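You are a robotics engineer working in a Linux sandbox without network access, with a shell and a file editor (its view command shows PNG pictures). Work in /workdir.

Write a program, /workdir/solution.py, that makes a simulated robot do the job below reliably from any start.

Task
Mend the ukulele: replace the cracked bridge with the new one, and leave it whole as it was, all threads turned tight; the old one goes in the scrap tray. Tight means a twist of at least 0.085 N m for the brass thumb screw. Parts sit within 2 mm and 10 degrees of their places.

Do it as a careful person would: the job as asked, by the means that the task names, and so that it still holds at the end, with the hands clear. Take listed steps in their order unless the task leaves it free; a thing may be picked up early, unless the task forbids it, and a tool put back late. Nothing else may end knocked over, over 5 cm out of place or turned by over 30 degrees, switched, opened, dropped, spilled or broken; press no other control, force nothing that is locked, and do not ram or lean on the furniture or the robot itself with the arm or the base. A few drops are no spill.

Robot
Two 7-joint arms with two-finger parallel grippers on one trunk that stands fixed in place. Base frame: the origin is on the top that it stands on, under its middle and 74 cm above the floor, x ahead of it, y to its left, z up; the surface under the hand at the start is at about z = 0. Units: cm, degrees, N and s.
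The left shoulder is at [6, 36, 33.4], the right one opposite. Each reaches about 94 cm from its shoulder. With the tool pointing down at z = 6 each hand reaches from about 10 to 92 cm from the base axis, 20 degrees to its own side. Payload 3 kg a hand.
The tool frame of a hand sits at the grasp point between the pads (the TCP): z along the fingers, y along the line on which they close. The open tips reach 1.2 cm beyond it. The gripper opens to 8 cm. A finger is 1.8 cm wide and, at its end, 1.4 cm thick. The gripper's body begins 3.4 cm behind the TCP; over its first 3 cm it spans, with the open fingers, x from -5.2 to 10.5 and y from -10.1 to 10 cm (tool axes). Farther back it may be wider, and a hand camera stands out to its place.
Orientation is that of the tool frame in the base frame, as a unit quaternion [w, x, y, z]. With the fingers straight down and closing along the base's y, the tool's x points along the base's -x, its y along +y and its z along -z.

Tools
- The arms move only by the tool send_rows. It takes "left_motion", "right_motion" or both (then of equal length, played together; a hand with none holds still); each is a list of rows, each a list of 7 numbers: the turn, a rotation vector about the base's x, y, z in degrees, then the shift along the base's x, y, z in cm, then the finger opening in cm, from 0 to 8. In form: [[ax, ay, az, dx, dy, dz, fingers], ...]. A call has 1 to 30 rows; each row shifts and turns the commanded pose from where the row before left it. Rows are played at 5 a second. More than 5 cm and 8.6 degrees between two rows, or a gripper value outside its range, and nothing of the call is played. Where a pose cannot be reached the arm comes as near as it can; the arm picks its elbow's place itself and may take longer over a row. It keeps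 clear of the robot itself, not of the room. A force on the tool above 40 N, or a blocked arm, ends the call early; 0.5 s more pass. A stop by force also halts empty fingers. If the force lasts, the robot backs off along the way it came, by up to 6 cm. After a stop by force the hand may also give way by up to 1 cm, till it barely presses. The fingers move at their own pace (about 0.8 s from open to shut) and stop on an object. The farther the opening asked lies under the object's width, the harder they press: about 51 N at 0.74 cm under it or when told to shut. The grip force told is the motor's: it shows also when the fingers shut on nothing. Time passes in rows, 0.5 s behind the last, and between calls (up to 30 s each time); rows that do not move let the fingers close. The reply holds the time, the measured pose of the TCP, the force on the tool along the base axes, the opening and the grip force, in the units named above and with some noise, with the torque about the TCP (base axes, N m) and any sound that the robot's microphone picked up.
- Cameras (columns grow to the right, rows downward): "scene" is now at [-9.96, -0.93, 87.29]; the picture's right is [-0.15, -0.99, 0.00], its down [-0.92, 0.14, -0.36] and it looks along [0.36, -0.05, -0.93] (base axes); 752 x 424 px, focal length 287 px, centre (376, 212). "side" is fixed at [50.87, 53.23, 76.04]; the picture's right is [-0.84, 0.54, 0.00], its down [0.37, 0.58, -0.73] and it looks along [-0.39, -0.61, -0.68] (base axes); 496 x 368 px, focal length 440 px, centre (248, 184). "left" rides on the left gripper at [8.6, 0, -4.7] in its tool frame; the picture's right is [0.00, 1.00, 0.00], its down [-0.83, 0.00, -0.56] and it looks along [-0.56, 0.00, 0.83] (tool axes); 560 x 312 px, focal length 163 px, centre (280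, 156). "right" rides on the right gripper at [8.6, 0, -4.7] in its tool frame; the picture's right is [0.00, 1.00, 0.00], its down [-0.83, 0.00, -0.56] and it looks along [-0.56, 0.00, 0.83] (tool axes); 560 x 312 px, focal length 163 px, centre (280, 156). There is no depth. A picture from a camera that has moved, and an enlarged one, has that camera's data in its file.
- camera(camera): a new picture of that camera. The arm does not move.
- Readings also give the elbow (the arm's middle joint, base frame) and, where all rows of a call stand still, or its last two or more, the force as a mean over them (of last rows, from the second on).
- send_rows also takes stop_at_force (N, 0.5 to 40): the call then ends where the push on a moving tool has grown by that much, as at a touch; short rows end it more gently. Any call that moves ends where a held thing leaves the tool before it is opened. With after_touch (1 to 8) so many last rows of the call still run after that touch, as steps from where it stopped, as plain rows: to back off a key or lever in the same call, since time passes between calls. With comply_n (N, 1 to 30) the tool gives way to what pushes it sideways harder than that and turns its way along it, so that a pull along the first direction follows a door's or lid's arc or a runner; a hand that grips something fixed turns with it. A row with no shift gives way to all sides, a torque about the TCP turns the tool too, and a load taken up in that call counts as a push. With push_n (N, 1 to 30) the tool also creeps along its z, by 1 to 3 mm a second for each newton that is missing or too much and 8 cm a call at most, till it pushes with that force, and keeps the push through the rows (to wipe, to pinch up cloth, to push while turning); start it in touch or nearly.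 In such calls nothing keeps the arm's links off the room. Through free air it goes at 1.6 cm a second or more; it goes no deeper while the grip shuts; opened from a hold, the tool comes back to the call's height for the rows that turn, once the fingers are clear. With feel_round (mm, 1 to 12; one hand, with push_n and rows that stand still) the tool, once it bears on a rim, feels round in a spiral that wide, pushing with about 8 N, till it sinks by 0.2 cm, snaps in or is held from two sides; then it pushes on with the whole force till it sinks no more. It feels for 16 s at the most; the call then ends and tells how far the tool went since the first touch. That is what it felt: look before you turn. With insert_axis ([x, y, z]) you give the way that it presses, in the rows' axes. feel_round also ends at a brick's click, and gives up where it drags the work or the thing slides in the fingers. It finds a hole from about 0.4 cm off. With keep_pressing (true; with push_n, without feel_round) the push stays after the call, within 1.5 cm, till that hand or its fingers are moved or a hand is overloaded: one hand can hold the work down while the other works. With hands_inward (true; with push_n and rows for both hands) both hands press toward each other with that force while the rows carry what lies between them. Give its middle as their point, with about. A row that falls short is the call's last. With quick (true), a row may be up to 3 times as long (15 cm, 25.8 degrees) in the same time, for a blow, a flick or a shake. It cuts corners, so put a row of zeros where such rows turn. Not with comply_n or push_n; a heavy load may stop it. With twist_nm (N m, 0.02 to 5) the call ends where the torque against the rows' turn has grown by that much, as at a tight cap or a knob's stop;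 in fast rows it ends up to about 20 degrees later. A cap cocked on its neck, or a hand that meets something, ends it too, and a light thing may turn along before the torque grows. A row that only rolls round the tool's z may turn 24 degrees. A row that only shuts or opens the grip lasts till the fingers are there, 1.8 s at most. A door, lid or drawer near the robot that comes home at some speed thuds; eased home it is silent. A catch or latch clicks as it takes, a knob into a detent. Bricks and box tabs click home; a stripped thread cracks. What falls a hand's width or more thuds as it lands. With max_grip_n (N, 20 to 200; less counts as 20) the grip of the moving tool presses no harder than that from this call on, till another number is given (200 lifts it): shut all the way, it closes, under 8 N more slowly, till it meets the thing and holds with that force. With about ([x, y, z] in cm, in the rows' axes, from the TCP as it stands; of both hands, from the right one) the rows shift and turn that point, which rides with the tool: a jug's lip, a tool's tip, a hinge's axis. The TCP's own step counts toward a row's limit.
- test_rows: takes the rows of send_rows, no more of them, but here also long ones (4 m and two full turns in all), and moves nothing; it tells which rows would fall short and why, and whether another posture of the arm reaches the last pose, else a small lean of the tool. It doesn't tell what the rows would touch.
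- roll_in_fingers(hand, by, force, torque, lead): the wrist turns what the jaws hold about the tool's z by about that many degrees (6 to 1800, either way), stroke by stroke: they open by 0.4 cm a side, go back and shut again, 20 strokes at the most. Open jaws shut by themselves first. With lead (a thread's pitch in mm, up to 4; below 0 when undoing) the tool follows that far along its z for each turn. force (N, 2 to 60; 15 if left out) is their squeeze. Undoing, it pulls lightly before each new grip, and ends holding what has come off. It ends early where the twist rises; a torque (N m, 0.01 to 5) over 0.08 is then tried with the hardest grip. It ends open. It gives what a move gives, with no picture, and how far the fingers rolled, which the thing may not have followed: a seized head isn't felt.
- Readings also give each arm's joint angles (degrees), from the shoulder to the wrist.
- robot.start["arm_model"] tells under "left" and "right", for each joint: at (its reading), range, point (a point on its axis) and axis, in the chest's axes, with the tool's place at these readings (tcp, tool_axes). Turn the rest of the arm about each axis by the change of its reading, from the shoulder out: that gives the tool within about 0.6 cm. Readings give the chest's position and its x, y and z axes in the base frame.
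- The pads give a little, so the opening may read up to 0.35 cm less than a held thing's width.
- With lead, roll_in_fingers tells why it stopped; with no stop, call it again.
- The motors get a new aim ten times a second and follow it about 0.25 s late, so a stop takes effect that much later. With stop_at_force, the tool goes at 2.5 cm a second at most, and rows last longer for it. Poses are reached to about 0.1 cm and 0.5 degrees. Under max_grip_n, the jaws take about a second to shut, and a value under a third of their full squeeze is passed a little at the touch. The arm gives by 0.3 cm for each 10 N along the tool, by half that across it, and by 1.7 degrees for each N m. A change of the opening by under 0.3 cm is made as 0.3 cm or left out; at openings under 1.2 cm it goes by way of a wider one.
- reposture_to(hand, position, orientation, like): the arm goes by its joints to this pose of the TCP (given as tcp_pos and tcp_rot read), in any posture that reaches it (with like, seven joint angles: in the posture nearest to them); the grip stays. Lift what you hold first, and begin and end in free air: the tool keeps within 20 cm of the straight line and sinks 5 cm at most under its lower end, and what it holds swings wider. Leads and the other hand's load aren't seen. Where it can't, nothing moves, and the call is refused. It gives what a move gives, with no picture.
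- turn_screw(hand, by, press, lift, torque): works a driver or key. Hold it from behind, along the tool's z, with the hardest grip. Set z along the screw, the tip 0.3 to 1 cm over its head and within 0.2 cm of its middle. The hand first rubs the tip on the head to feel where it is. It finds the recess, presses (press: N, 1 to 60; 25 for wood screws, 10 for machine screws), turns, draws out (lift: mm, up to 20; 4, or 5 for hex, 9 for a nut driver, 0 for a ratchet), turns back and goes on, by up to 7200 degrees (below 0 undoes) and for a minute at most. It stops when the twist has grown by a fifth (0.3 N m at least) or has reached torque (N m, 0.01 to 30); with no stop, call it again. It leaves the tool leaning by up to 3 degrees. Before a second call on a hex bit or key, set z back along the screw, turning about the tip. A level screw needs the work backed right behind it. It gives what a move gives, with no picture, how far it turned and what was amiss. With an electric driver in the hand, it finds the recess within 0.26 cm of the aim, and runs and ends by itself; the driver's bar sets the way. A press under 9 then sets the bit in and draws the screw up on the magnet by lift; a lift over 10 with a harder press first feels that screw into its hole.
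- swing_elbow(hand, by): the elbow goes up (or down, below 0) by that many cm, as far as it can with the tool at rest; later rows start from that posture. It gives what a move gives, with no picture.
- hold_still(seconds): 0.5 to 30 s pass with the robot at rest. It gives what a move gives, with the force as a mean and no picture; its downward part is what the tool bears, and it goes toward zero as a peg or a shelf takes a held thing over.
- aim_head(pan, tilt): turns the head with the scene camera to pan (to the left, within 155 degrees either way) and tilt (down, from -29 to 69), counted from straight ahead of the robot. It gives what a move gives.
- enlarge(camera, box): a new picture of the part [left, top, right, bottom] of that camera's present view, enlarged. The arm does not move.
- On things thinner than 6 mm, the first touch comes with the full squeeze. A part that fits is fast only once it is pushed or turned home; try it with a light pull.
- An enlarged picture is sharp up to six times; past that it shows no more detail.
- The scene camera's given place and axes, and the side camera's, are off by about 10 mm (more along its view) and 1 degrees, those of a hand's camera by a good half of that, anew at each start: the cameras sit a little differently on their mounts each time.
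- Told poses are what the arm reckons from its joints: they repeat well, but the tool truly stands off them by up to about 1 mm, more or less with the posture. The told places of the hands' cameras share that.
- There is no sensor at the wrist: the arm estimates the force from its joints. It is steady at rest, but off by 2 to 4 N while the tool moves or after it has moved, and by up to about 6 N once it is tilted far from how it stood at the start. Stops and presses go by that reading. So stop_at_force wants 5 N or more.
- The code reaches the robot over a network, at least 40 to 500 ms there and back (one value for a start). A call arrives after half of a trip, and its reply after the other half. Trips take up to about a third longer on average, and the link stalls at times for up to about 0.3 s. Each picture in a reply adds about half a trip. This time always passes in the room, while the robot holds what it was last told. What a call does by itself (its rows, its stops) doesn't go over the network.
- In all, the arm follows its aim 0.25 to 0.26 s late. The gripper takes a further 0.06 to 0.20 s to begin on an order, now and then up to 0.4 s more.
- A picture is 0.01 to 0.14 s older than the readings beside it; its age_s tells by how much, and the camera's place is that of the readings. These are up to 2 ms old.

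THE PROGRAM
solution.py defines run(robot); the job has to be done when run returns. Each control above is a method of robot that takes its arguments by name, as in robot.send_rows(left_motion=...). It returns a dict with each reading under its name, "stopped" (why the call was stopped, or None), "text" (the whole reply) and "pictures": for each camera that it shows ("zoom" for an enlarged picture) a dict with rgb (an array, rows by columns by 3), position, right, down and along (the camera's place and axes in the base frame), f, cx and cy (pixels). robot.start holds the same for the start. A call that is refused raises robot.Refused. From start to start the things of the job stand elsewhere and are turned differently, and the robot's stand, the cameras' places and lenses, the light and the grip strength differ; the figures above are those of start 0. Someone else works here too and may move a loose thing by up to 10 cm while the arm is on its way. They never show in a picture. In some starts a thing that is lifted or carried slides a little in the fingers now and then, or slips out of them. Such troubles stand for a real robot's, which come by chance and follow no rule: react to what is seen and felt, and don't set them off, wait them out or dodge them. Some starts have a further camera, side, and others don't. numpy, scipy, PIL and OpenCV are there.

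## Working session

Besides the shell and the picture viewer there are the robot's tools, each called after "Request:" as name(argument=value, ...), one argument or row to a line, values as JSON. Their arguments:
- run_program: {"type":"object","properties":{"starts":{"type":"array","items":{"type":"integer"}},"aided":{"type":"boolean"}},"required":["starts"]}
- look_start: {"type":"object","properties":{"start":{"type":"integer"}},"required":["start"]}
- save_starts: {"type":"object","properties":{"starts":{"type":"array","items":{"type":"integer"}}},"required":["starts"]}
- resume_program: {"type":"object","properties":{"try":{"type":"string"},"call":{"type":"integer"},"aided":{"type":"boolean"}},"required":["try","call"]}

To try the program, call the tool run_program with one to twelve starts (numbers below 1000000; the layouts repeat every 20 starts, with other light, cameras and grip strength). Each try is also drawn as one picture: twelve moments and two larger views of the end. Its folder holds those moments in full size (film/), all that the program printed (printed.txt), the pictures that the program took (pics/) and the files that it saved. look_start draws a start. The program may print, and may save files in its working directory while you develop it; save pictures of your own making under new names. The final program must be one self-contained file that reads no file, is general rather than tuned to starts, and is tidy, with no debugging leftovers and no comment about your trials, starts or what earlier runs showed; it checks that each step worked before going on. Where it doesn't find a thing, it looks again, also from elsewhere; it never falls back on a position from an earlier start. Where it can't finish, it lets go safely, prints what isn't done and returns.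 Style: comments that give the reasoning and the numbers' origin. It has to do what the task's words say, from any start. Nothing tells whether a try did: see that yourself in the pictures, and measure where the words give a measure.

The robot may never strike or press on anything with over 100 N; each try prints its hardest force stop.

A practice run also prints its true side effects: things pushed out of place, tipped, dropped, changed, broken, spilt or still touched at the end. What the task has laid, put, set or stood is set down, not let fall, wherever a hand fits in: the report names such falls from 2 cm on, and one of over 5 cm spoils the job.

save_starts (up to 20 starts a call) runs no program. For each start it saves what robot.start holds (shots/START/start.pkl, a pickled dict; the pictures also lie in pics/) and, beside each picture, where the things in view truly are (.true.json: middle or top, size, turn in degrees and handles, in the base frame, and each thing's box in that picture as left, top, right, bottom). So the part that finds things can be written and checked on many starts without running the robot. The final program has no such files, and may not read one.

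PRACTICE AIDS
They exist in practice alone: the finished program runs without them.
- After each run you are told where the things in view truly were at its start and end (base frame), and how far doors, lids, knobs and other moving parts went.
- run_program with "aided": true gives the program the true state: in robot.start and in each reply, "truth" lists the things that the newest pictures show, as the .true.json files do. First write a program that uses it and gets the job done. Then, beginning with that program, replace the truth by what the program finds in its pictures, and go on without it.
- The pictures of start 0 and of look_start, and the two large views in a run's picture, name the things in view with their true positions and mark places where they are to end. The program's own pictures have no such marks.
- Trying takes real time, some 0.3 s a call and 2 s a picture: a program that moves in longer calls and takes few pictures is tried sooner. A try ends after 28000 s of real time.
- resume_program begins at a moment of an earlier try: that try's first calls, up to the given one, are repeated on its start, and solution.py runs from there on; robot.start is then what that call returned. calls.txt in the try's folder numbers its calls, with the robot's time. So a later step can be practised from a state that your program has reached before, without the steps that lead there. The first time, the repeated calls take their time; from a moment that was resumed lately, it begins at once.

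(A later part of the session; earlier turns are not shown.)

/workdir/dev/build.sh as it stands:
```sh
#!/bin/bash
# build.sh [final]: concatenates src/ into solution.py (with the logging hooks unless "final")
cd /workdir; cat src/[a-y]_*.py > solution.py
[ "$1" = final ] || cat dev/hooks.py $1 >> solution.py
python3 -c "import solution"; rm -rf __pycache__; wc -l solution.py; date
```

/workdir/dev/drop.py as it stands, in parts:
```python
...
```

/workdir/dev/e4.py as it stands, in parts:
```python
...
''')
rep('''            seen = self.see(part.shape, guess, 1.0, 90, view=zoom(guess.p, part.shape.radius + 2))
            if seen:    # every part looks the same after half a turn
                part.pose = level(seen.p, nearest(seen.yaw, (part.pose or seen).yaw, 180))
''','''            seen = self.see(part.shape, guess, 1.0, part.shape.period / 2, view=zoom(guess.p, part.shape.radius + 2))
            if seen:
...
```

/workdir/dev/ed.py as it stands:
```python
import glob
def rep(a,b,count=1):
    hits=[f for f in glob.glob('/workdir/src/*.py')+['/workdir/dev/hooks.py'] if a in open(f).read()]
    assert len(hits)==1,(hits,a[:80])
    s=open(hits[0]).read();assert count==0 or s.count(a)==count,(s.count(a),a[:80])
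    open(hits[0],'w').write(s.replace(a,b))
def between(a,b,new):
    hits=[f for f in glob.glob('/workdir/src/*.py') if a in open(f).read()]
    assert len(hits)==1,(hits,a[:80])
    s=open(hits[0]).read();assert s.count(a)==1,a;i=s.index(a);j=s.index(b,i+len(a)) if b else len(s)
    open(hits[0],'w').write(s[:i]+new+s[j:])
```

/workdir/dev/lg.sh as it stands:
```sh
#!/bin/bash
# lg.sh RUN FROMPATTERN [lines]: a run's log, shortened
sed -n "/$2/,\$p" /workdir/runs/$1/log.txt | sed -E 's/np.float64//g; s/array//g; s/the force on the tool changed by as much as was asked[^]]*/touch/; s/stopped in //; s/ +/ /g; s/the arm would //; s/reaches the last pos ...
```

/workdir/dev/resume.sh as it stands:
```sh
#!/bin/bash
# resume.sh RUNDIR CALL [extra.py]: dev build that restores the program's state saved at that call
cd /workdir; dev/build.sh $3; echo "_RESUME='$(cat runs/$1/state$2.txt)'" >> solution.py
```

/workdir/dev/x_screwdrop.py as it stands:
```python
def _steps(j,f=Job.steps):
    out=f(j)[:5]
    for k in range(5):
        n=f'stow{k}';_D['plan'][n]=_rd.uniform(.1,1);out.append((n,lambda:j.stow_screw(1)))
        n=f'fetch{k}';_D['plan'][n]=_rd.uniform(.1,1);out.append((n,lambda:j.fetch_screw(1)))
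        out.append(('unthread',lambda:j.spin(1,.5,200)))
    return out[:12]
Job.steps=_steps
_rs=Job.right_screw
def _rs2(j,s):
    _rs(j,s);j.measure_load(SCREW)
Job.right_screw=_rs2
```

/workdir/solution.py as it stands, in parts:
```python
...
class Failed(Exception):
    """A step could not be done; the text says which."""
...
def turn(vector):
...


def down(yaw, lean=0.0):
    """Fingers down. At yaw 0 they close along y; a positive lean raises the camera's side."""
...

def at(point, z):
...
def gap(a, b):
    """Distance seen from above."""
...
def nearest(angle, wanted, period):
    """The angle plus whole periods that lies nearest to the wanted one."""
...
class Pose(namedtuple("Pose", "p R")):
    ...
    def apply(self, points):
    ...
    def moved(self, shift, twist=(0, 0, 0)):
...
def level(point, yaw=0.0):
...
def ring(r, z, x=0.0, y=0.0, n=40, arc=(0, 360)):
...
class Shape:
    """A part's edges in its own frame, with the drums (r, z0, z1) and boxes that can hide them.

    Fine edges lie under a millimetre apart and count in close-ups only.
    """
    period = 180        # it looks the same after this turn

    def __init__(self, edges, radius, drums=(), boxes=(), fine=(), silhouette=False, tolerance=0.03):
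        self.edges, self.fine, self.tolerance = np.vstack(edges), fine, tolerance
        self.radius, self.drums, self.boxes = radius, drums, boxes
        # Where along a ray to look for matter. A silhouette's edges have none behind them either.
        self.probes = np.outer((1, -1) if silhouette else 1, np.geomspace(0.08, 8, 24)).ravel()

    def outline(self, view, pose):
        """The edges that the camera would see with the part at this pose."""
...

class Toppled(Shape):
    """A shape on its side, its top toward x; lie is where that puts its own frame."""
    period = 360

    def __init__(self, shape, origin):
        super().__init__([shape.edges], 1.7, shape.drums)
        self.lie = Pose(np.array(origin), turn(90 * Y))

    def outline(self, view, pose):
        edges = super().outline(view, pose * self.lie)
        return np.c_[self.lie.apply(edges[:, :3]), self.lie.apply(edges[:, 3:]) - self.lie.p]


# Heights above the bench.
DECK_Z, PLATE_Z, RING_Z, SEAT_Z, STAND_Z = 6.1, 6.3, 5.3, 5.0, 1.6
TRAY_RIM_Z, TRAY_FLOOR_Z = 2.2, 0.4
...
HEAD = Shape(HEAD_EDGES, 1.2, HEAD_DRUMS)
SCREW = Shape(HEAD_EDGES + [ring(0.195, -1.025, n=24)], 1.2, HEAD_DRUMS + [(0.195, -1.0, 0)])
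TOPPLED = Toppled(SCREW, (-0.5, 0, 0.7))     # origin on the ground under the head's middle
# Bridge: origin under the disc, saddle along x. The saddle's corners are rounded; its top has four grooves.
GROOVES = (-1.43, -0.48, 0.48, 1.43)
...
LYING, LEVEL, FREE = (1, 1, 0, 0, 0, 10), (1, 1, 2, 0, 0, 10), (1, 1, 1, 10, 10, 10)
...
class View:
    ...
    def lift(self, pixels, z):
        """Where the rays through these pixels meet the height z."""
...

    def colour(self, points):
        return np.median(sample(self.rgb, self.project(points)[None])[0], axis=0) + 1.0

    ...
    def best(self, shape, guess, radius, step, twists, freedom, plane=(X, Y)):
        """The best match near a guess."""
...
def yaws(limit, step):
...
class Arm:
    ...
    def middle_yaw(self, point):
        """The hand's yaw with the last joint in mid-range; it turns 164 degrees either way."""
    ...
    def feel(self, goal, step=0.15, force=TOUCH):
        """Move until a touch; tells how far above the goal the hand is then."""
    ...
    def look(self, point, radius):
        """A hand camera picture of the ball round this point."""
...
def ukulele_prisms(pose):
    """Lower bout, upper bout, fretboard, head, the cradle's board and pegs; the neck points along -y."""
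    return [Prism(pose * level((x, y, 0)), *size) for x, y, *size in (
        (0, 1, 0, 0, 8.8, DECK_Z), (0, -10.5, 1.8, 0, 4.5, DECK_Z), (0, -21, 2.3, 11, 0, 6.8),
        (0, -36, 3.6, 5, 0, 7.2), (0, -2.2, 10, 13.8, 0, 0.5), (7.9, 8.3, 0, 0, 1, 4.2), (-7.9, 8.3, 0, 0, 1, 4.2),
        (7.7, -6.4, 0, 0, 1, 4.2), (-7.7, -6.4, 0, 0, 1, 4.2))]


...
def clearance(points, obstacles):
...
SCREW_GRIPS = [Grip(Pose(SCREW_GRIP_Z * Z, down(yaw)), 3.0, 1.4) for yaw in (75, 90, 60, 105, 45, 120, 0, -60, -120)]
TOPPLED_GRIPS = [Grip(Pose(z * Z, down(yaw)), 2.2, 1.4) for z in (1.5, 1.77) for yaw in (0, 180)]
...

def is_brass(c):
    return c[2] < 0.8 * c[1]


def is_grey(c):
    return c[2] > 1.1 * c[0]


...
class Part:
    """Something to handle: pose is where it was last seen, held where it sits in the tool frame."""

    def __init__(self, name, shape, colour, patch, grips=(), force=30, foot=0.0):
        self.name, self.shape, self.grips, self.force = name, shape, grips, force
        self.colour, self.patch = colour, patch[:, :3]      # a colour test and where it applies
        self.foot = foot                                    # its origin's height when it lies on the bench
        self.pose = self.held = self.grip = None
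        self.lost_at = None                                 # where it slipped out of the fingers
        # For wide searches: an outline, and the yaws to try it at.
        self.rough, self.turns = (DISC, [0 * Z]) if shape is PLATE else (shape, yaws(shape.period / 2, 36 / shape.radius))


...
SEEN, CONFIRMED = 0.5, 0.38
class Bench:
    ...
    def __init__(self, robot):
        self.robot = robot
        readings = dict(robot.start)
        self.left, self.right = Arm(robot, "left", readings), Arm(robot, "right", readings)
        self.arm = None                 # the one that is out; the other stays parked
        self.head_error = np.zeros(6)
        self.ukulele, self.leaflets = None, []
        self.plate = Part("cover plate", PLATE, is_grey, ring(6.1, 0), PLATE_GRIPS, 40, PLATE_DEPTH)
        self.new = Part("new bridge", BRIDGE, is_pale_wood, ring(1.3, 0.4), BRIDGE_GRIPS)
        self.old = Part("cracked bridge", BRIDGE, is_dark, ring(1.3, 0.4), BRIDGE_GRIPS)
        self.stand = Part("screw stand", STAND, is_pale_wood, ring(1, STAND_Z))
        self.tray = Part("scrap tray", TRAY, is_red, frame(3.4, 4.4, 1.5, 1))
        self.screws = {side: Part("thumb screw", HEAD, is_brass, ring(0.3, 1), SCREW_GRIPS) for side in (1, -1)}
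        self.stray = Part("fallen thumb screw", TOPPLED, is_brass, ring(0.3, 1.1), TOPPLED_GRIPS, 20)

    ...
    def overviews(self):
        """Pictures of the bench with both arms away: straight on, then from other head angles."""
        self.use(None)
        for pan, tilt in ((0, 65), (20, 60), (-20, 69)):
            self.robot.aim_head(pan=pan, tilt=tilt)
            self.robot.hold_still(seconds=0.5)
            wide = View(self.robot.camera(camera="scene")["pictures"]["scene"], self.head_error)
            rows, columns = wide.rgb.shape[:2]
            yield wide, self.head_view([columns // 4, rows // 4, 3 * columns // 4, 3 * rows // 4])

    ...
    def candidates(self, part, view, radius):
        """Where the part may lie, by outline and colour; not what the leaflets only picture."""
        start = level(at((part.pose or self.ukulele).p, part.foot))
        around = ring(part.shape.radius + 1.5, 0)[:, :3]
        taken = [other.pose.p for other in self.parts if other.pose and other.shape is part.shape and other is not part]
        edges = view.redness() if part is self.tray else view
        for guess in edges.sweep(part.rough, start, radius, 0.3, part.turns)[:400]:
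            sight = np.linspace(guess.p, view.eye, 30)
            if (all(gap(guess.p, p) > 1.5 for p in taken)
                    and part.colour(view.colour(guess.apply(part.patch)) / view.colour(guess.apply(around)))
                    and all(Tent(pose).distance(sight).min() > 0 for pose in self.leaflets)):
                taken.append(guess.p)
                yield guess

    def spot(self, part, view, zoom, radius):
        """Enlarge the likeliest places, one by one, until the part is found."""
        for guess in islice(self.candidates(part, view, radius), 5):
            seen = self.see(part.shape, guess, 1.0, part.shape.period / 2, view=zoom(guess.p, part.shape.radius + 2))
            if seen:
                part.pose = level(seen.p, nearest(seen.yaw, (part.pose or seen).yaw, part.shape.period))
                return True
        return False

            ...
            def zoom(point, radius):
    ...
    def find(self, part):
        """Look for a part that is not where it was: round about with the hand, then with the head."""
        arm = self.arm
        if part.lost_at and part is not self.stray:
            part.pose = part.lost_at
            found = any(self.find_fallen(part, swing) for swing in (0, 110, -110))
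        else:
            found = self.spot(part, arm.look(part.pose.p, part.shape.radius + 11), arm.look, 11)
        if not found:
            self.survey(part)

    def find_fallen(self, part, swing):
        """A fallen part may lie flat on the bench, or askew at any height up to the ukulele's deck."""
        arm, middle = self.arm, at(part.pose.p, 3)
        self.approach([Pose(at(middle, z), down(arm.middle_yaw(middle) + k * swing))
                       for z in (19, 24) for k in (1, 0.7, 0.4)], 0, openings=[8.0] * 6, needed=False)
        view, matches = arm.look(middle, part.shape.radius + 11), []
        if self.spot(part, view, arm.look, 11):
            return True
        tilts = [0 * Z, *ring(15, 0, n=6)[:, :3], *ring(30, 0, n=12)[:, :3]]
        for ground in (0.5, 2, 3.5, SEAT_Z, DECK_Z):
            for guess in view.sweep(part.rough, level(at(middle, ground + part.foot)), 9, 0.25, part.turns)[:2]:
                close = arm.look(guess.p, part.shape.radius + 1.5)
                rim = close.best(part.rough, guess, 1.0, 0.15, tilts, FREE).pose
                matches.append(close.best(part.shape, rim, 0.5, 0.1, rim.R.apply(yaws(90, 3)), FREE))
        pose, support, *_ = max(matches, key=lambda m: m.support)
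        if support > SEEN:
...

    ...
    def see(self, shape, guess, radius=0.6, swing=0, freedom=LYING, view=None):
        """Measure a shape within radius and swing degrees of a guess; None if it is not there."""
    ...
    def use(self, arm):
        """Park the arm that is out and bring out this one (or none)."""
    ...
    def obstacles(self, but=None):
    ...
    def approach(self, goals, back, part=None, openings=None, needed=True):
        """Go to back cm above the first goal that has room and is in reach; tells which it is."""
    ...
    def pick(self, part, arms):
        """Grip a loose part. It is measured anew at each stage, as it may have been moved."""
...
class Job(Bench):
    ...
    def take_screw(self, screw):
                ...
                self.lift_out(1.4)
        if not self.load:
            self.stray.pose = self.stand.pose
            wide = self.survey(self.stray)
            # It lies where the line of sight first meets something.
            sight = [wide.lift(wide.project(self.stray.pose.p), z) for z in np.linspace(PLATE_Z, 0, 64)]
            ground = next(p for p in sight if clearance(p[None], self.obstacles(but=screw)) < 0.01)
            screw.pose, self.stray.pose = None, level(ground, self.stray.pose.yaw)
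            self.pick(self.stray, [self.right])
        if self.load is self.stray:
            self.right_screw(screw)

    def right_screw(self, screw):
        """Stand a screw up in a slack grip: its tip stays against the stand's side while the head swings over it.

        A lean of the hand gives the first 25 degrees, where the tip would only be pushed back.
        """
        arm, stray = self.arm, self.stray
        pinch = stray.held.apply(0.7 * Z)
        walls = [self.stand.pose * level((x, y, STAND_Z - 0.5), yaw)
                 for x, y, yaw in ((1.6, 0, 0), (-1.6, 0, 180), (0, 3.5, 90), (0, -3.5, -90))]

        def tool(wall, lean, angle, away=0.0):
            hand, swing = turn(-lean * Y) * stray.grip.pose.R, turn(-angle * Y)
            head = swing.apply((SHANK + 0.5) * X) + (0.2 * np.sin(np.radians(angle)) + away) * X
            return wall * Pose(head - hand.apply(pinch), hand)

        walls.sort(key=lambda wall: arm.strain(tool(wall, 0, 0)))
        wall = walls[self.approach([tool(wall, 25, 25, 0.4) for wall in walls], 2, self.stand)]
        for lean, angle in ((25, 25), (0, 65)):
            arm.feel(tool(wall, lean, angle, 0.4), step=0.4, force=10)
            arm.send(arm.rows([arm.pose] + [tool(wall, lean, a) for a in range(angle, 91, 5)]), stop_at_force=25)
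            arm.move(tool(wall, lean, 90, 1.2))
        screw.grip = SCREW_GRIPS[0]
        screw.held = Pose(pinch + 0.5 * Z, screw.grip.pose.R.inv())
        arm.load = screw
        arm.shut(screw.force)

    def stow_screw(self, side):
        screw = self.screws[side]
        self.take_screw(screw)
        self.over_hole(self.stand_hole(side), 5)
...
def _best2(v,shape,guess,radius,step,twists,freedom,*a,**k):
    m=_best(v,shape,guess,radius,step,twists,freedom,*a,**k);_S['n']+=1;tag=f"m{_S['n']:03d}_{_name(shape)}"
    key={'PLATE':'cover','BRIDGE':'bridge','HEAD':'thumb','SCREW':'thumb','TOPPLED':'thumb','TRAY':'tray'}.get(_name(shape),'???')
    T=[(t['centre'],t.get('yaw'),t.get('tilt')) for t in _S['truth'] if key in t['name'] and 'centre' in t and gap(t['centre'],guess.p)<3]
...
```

```bash
cd /workdir/dev && cat > e5.py <<'E'
from ed import *
rep("""'TOPPLED':'thumb',""","""'TOPPLED':'thumb','UPTURNED':'thumb',""")
rep('''    period = 180        # it looks the same after this turn
''','')
between('''class Toppled(Shape):''','''# Heights above the bench.''','''class Fallen(Shape):
    """A shape that does not stand upright; lie is its own frame in a level one on the ground."""

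    def __init__(self, shape, lie):
        super().__init__([shape.edges], shape.radius + 0.5, shape.drums)
        self.lie = lie

    def outline(self, view, pose):
        edges = super().outline(view, pose * self.lie)
        return np.c_[self.lie.apply(edges[:, :3]), self.lie.apply(edges[:, 3:]) - self.lie.p]


''')
rep('''TOPPLED = Toppled(SCREW, (-0.5, 0, 0.7))     # origin on the ground under the head's middle
''','''TOPPLED, UPTURNED = Fallen(SCREW, Pose(0.7 * Z - 0.5 * X, turn(90 * Y))), Fallen(SCREW, Pose(Z, turn(180 * Y)))
''')
rep('''yaws(shape.period / 2, 36 / shape.radius)''','''yaws(90, 36 / shape.radius)''')
rep('''            seen = self.see(part.shape, guess, 1.0, part.shape.period / 2, view=zoom(guess.p, part.shape.radius + 2))
            if seen:
                part.pose = level(seen.p, nearest(seen.yaw, (part.pose or seen).yaw, part.shape.period))
''','''            seen = self.see(part.shape, guess, 1.0, 90, view=zoom(guess.p, part.shape.radius + 2))
            if seen:    # every part looks the same after half a turn
                part.pose = level(seen.p, nearest(seen.yaw, (part.pose or seen).yaw, 180))
''')
rep('''    def colour(self, points):''','''    def brass_spots(self):
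        """Pixels of what is much yellower than the bench: brass is so by 0.5 or more, the woods by under 0.3."""
        yellow = np.log(cv2.GaussianBlur(self.rgb + 8.0, (0, 0), 2)) @ (-1, 2, -1)
        return cv2.connectedComponentsWithStats(np.uint8(yellow > np.median(yellow) + 0.36))[3][1:]

    def colour(self, points):''')
rep('''        self.use(None)
        for pan, tilt in ((0, 65), (20, 60), (-20, 69)):
''','''        for pan, tilt in ((0, 65), (20, 60), (-20, 69)):
            self.use(None)
''')
rep('''        if part.lost_at and part is not self.stray:
''','''        if not part.colour:
            raise Failed(f"the {part.name} is not where it was")
        if part.lost_at:
''')
between('''def is_brass(c):''','''def is_grey''','')
rep('''Part("thumb screw", HEAD, is_brass, ring(0.3, 1), SCREW_GRIPS)''','''Part("thumb screw", HEAD, grips=SCREW_GRIPS)''')
rep('''TOPPLED, is_brass, ring(0.3, 1.1), TOPPLED_GRIPS, 20)''','''TOPPLED, grips=TOPPLED_GRIPS, force=20)''')
rep('''shape, colour, patch, grips=()''','''shape, colour=None, patch=None, grips=()''')
rep('''colour, patch[:, :3]      # a colour''','''colour, patch             # a colour''')
rep('''guess.apply(part.patch))''','''guess.apply(part.patch[:, :3]))''')
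rep('''DECK_Z, PLATE_Z, RING_Z, SEAT_Z, STAND_Z = 6.1, 6.3, 5.3, 5.0, 1.6''','''DECK_Z, PLATE_Z, RING_Z, SEAT_Z, STAND_Z, BOARD_Z = 6.1, 6.3, 5.3, 5.0, 1.6, 0.5''')
rep('''(0, -2.2, 10, 13.8, 0, 0.5), (7.9, 8.3, 0, 0, 1, 4.2), (-7.9, 8.3, 0, 0, 1, 4.2),
        (7.7,''','''(0, -2.2, 10, 13.8, 0, BOARD_Z),
        (7.9, 8.3, 0, 0, 1, 4.2), (-7.9, 8.3, 0, 0, 1, 4.2), (7.7,''')
rep('''for ground in (0.5, 2,''','''for ground in (BOARD_Z, 2,''')
between('''        if not self.load:
            self.stray.pose = self.stand.pose''','''    def right_screw(''','''        if not self.load:
            screw.pose = None
            shape, pose = self.find_stray()
            if shape is UPTURNED:
                self.tip_over(pose)
                shape, pose = self.find_stray()
            if shape is UPTURNED:
                raise Failed("a fallen thumb screw stands on its head")
            self.stray.pose = pose
            self.pick(self.stray, [self.right])
        if self.load is self.stray:
            self.right_screw(screw)

    def find_stray(self):
        """Find a fallen screw: the head camera shows what is brass, the hand's whether that is it and how it lies."""
        things, others = self.obstacles(), [screw.pose.p for screw in self.screws.values() if screw.pose]
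        for _, view in self.overviews():
            guesses = [view.lift(pixel, z + 0.7) - 0.7 * Z for pixel in view.brass_spots()
                       if all(gap(view.lift(pixel, p[2] + 0.7), p) > 1.2 for p in others)
                       for z in (0, BOARD_Z, STAND_Z, DECK_Z, PLATE_Z)]
            guesses = [p for p in guesses if abs(clearance(p[None], things)) < 0.8]
            for guess in sorted(guesses, key=lambda p: gap(p, self.stand.pose.p))[:8]:
                self.use(self.right)
                self.approach([Pose(at(guess, guess[2] + z), down(self.right.middle_yaw(guess) + swing))
                               for z in (7, 13) for swing in (0, 60, -60)], 0, openings=[3.0] * 6, needed=False)
                close = self.right.look(guess, 3.5)
                shape, match = max(((shape, close.best(shape, level(guess), 1.5, 0.1, turns, LYING)) for shape, turns
                                    in ((TOPPLED, yaws(180, 10)), (UPTURNED, [0 * Z]))), key=lambda m: m[1].support)
                if match.support > SEEN and abs(clearance(match.pose.p[None], things)) < 0.1:
                    return shape, match.pose
        raise Failed("a fallen thumb screw is not in sight")

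    def tip_over(self, pose):
        """Brush a screw off its head onto its side. The fingertips pass 1.85 high; its rim swings up to 1.72."""
        things = self.obstacles()
        ways = [level(pose.p + 3.05 * Z, yaw) for yaw in range(0, 360, 30)]
        ways.sort(key=lambda way: -clearance(way.apply(ring(2.5, -2.3, x=1.5)[:, :3]), things))
        starts = [(way, way * Pose(-1.8 * X, down(half))) for way in ways for half in (0, 180)]
        way, start = starts[self.approach([start for _, start in starts], 1.5, openings=[0.0] * len(starts))]
        self.arm.feel(start, step=0.3, force=8)
        self.arm.feel(start.moved(way.R.apply(3 * X)), step=0.3, force=8)

''')
E
python3 e5.py; cd ..; ls runs/028_start125/state* runs/028_start121/state*;  dev/resume.sh 028_start125 $(grep "STEP stow0" runs/028_start125/log.txt | sed -E 's/.*#([0-9]+) .*/\1/') "dev/drop.py dev/x_screwdrop.py"; echo "_D['done'].add('stow0')" >> solution.py; grep -A1 SIMDROP runs/028_start125/log.txt | cut -c1-80
```

```text
runs/028_start121/state0.txt
runs/028_start121/state107.txt
runs/028_start121/state21.txt
runs/028_start121/state226.txt
runs/028_start121/state32.txt
runs/028_start121/state4.txt
runs/028_start121/state45.txt
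runs/028_start121/state67.txt
runs/028_start125/state0.txt
runs/028_start125/state162.txt
runs/028_start125/state21.txt
runs/028_start125/state32.txt
runs/028_start125/state4.txt
runs/028_start125/state45.txt
runs/028_start125/state68.txt
1591 solution.py
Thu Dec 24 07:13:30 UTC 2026
218#81 SIMDROP stow0 6 [16.37 18.61  8.03]
220#82 XXXX Failed('the thumb screw has slipped out of the fingers') ['stow_scre
```

Request:
resume_program(
  try="028_start125",
  call=82,
  aided=true,
)

```text
start 125: the program ran to its end; ended at 221 s after 0 calls; force stops 0; side effects: none; picture: runs/029_start125/film.png
truly, at the start (base frame, cm): new bridge middle [35.9, 13.6, 0.8], turned -12.0 degrees; cover plate middle [22.0, -2.0, 6.6], turned -90.0 degrees; brass thumb screw middle [22.0, 5.3, 6.2], turned -90.0 degrees; brass thumb screw middle [22.0, -9.3, 6.2], turned -90.0 degrees; cracked bridge middle [22.0, -2.0, 5.8], turned -90.0 degrees; scrap tray top [14.0, -25.5, 0.4], turned 90.0 degrees; resonator leaflet middle [45.0, -17.3, 13.3], turned -87.0 degrees; duster middle [43.9, -64.3, 2.5], its own corners [[45.1, -54.6, 0.1], [40.9, -63.3, 0.1], [43.8, -70.9, 0.1], [42.7, -60.4, 4.2]], 16% lying open; polish bottle middle [27.5, -53.5, 4.1], turned -90.0 degrees; pickup leaflet middle [52.9, 50.0, 13.3], turned -90.0 degrees
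truly, at the end (base frame, cm): new bridge middle [35.9, 13.6, 0.8], turned -12.0 degrees; cover plate middle [21.9, -2.0, 6.6], turned -90.0 degrees; brass thumb screw middle [13.6, 16.3, 0.7], turned 4.0 degrees; brass thumb screw middle [22.0, -9.3, 6.2], turned -90.0 degrees; cracked bridge middle [22.0, -2.0, 5.8], turned -90.0 degrees; scrap tray top [14.0, -25.5, 0.4], turned 90.0 degrees; pole slug middle [24.0, 31.1, 1.0], turned -90.0 degrees; pole slug middle [24.0, 34.5, 1.0], turned -90.0 degrees; resonator ukulele middle [22.1, -17.7, 3.9], turned -90.0 degrees; black screw coil middle [32.5, 39.0, 0.6], turned -90.0 degrees; pickup base plate middle [24.1, 48.7, 2.4], turned -90.0 degrees; open nickel cover middle [33.0, 50.0, 0.9], turned -90.0 degrees; scrap tray middle [14.0, -25.5, 1.1], turned -90.0 degrees
```

```bash
cd /workdir; sed -i 's/build.sh \$3/build.sh "$3"/' dev/resume.sh; dev/resume.sh 028_start125 68 "dev/drop.py dev/x_screwdrop.py"; echo "_D['done'].add('stow0')" >> solution.py
```

```text
1603 solution.py
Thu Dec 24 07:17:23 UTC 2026
```

Request:
resume_program(
  try="028_start125",
  call=82,
  aided=true,
)

```text
start 125: the program ran to its end; ended at 534 s after 192 calls; force stops 0; side effects: none; picture: runs/030_start125/film.png
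truly, at the start (base frame, cm): new bridge middle [35.9, 13.6, 0.8], turned -12.0 degrees; cover plate middle [22.0, -2.0, 6.6], turned -90.0 degrees; brass thumb screw middle [22.0, 5.3, 6.2], turned -90.0 degrees; brass thumb screw middle [22.0, -9.3, 6.2], turned -90.0 degrees; cracked bridge middle [22.0, -2.0, 5.8], turned -90.0 degrees; scrap tray top [14.0, -25.5, 0.4], turned 90.0 degrees; resonator leaflet middle [45.0, -17.3, 13.3], turned -87.0 degrees; duster middle [43.9, -64.3, 2.5], its own corners [[45.1, -54.6, 0.1], [40.9, -63.3, 0.1], [43.8, -70.9, 0.1], [42.7, -60.4, 4.2]], 16% lying open; polish bottle middle [27.5, -53.5, 4.1], turned -90.0 degrees; pickup leaflet middle [52.9, 50.0, 13.3], turned -90.0 degrees
truly, at the end (base frame, cm): new bridge middle [35.9, 13.6, 0.8], turned -12.0 degrees; cover plate middle [21.9, -2.0, 6.6], turned -90.0 degrees; brass thumb screw middle [13.6, 16.3, 0.7], turned 4.0 degrees; brass thumb screw middle [22.0, -9.3, 6.2], turned -90.0 degrees; cracked bridge middle [22.0, -2.0, 5.8], turned -90.0 degrees; scrap tray top [14.0, -25.5, 0.4], turned 90.0 degrees
Could not stow0: no hand can get at the fallen thumb screw
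Could not stow0: a fallen thumb screw stands on its head
Could not stow0: a fallen thumb screw stands on its head
Not done: stow0; fetch0; unthread; stow1; fetch1; unthread; stow2
```

```bash
cd /workdir; dev/lg.sh 030_start125 STEP 50
```

```text
0#68 #### STEP stow0
224#71 approach (0, 'right', ([21.72, 5.28, 13.23]), ([90., 0., -0., -0.]), [66, 4, 3, 149, -1, 27, -20])
224#72 m001_HEAD r 0.8 ly [21.72 4.38 6.8 ] y0.0 t0.0 s0.16
243#83 approach (0, 'right', ([13.94, 16.99, 6.99]), ([126., 0., 0., 0.]), [70, 25, 10, 130, -9, 26, -39])
243#84 m003_TOPPLED r 1.5 ly [13.52 16.79 0. ] y98.9 t0.0 s0.41 ([13.6, 16.3, 0.7], 4.0, 90)
243#84 m004_UPTURNED r 1.5 ly [12.99 15.85 0. ] y-0.0 t0.0 s0.13 ([13.6, 16.3, 0.7], 4.0, 90)
247#86 approach (0, 'right', ([13.87, 16.9 , 7.55]), ([127., -0., -0., -0.]), [69, 24, 11, 130, -11, 27, -38])
247#87 m005_TOPPLED r 1.5 ly [13.78 16.48 0.5 ] y98.5 t0.0 s0.36 ([13.6, 16.3, 0.7], 4.0, 90)
247#87 m006_UPTURNED r 1.5 ly [13.65 16.48 0.5 ] y0.0 t0.0 s0.17 ([13.6, 16.3, 0.7], 4.0, 90)
251#89 approach (0, 'right', ([22.08, -9.21, 13.3 ]), ([104., -0., 0., -0.]), [56, -15, 3, 172, 2, 23, -47])
251#90 m007_TOPPLED r 1.5 ly [21.88 -8.68 6.3 ] y-78.2 t0.0 s0.39 ([22.0, -9.3, 6.2], -90.0, 0)
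251#90 m008_UPTURNED r 1.5 ly [22.02 -9.36 6.3 ] y0.1 t0.0 s0.54 ([22.0, -9.3, 6.2], -90.0, 0)
254#92 approach (0, 'right', ([22.22, -9.31, 13.16]), ([104., -0., 0., -0.]), [56, -15, 3, 172, 2, 23, -47])
254#93 m009_TOPPLED r 1.5 ly [22.01 -9.38 6.1 ] y-76.0 t0.0 s0.50 ([22.0, -9.3, 6.2], -90.0, 0)
254#93 m010_UPTURNED r 1.5 ly [21.97 -9.21 6.1 ] y-0.1 t0.0 s0.51 ([22.0, -9.3, 6.2], -90.0, 0)
259#95 approach (0, 'right', ([ 20.42, -10.04, 10.57]), ([30., -0., -0., -0.]), [30, -12, 39, 174, 25, 18, 15])
284#108 approach (0, 'right', ([13.95, 17.02, 6.94]), ([126., -0., -0., 0.]), [70, 25, 11, 129, -10, 26, -38])
284#109 m012_TOPPLED r 1.5 ly [13.54 16.8 0. ] y94.1 t0.0 s0.55 ([13.6, 16.3, 0.7], 4.0, 90)
284#109 m013_UPTURNED r 1.5 ly [13. 15.85 0. ] y-0.0 t0.0 s0.13 ([13.6, 16.3, 0.7], 4.0, 90)
284#109 == pick fallen thumb screw cpu6
284#109 approach (None, 'right', ([13.95, 17.02, 6.94]), ([126., -0., -0., 0.]), [70, 25, 11, 129, -10, 26, -38])
284#109 XXXX Failed('no hand can get at the fallen thumb screw') ['stow_screw', 'take_screw', 'pick', 'hover_over']
305#120 approach (0, 'right', ([13.97, 16.93, 7.04]), ([126., 0., 0., 0.]), [70, 25, 10, 130, -9, 26, -38])
305#121 m015_TOPPLED r 1.5 ly [13.55 16.81 0. ] y99.0 t0.0 s0.44 ([13.6, 16.3, 0.7], 4.0, 90)
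305#121 m016_UPTURNED r 1.5 ly [13.02 15.87 0. ] y-0.0 t0.0 s0.16 ([13.6, 16.3, 0.7], 4.0, 90)
309#123 approach (0, 'right', ([13.92, 16.86, 7.46]), ([127., -0., 0., 0.]), [69, 24, 11, 130, -10, 27, -38])
309#124 m017_TOPPLED r 1.5 ly [13.83 16.44 0.5 ] y98.0 t0.0 s0.38 ([13.6, 16.3, 0.7], 4.0, 90)
309#124 m018_UPTURNED r 1.5 ly [14.63 15.33 0.5 ] y0.0 t0.0 s0.16 ([13.6, 16.3, 0.7], 4.0, 90)
313#126 approach (0, 'right', ([21.99, -9.25, 13.34]), ([104., -0., -0., -0.]), [57, -15, 3, 172, 2, 24, -46])
313#127 m019_TOPPLED r 1.5 ly [22.04 -9.45 6.3 ] y105.0 t0.0 s0.46 ([22.0, -9.3, 6.2], -90.0, 0)
313#127 m020_UPTURNED r 1.5 ly [22.01 -9.37 6.3 ] y0.1 t0.0 s0.54 ([22.0, -9.3, 6.2], -90.0, 0)
316#129 approach (0, 'right', ([22.17, -9.24, 13.15]), ([104., 0., -0., -0.]), [57, -15, 3, 172, 2, 22, -46])
316#130 m021_TOPPLED r 1.5 ly [21.79 -8.53 6.1 ] y-75.7 t0.0 s0.38 ([22.0, -9.3, 6.2], -90.0, 0)
316#130 m022_UPTURNED r 1.5 ly [21.97 -9.23 6.1 ] y-0.0 t0.0 s0.53 ([22.0, -9.3, 6.2], -90.0, 0)
322#132 approach (0, 'right', ([ 20.39, -10.11, 10.56]), ([30., -0., -0., 0.]), [30, -12, 39, 174, 26, 18, 14])
346#145 approach (0, 'right', ([13.97, 16.92, 7.01]), ([127., 0., 0., 0.]), [69, 25, 12, 130, -11, 26, -37])
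346#146 m024_TOPPLED r 1.5 ly [13.54 16.81 0. ] y98.8 t0.0 s0.42 ([13.6, 16.3, 0.7], 4.0, 90)
346#146 m025_UPTURNED r 1.5 ly [13.47 16.82 0. ] y-0.0 t0.0 s0.17 ([13.6, 16.3, 0.7], 4.0, 90)
350#148 approach (0, 'right', ([13.89, 16.86, 7.5 ]), ([127., -0., 0., 0.]), [70, 24, 11, 130, -10, 27, -38])
350#149 m026_TOPPLED r 1.5 ly [13.8 16.46 0.5 ] y97.8 t0.0 s0.38 ([13.6, 16.3, 0.7], 4.0, 90)
350#149 m027_UPTURNED r 1.5 ly [14.58 15.36 0.5 ] y-0.0 t0.0 s0.16 ([13.6, 16.3, 0.7], 4.0, 90)
355#151 approach (0, 'right', ([21.99, -9.25, 13.34]), ([104., -0., -0., -0.]), [54, -15, 6, 172, 4, 24, -47])
355#152 m028_TOPPLED r 1.5 ly [22.04 -9.54 6.3 ] y-75.6 t0.0 s0.49 ([22.0, -9.3, 6.2], -90.0, 0)
355#152 m029_UPTURNED r 1.5 ly [22. -9.37 6.3 ] y0.1 t0.0 s0.52 ([22.0, -9.3, 6.2], -90.0, 0)
358#154 approach (0, 'right', ([22.17, -9.23, 13.08]), ([104., -0., -0., -0.]), [54, -14, 6, 172, 3, 23, -47])
358#155 m030_TOPPLED r 1.5 ly [22. -9.39 6.1 ] y-76.1 t0.0 s0.47 ([22.0, -9.3, 6.2], -90.0, 0)
358#155 m031_UPTURNED r 1.5 ly [21.96 -9.22 6.1 ] y-0.1 t0.0 s0.50 ([22.0, -9.3, 6.2], -90.0, 0)
358#155 XXXX Failed('a fallen thumb screw stands on its head') ['stow_screw', 'take_screw']
379#166 approach (0, 'right', ([13.98, 16.96, 6.99]), ([126., -0., 0., 0.]), [70, 25, 11, 129, -10, 27, -38])
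379#167 m033_TOPPLED r 1.5 ly [13.54 16.8 0. ] y99.1 t0.0 s0.43 ([13.6, 16.3, 0.7], 4.0, 90)
```

```bash
cd /workdir && wc -l src/*.py && cat src/a_head.py
```

```text
   82 src/a_head.py
  294 src/b_vision.py
  219 src/c_arm.py
  430 src/d_bench.py
  447 src/e_job.py
 1472 total
"""Mend the resonator ukulele: swap its cracked bridge for the new one.

Order of work: thumb screws out and into their stand, cover plate off, cracked bridge into the
scrap tray, new bridge into the ring on the cone, plate on, screws in and tight.

The head camera finds things to about a centimetre. The hand cameras, calibrated on the plate's
holes, measure each thing again just before it is gripped, while it is held and after it has been
set down. All of that is one method: a part's known edges are fitted to the edges in a picture.

Units: cm, degrees, N. The parts' sizes were measured in calibrated close-up pictures.
"""
import copy
from collections import namedtuple
from itertools import islice

import cv2
import numpy as np
from scipy.optimize import least_squares
from scipy.spatial.transform import Rotation

X, Y, Z = np.eye(3)


class Failed(Exception):
    """A step could not be done; the text says which."""


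# ------------------------------------------------------------------------------------------ poses

def turn(vector):
    return Rotation.from_rotvec(vector, degrees=True)


def down(yaw, lean=0.0):
    """Fingers down. At yaw 0 they close along y; a positive lean raises the camera's side."""
    return turn(yaw * Z) * turn((180 + lean) * Y)


def at(point, z):
    return np.array([point[0], point[1], z], float)


def gap(a, b):
    """Distance seen from above."""
    return float(np.hypot(a[0] - b[0], a[1] - b[1]))


def nearest(angle, wanted, period):
    """The angle plus whole periods that lies nearest to the wanted one."""
    return wanted + (angle - wanted + period / 2) % period - period / 2


class Pose(namedtuple("Pose", "p R")):
    def __mul__(self, other):
        return Pose(self.apply(other.p), self.R * other.R)

    def apply(self, points):
        return np.asarray(points) @ self.R.as_matrix().T + self.p

    def inv(self):
        return Pose(-self.R.inv().apply(self.p), self.R.inv())

    def moved(self, shift, twist=(0, 0, 0)):
        return Pose(self.p + shift, turn(twist) * self.R)

    def at_height(self, z):
        return Pose(at(self.p, z), self.R)

    @property
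    def yaw(self):
        _, _, z, w = self.R.as_quat()
        return nearest(2 * np.degrees(np.arctan2(z, w)), 0, 360)

    @property
    def tilt(self):
        return float(np.degrees(np.arccos(np.clip(self.R.apply(Z)[2], -1, 1))))


def level(point, yaw=0.0):
    return Pose(np.array(point, float), turn(yaw * Z))
```

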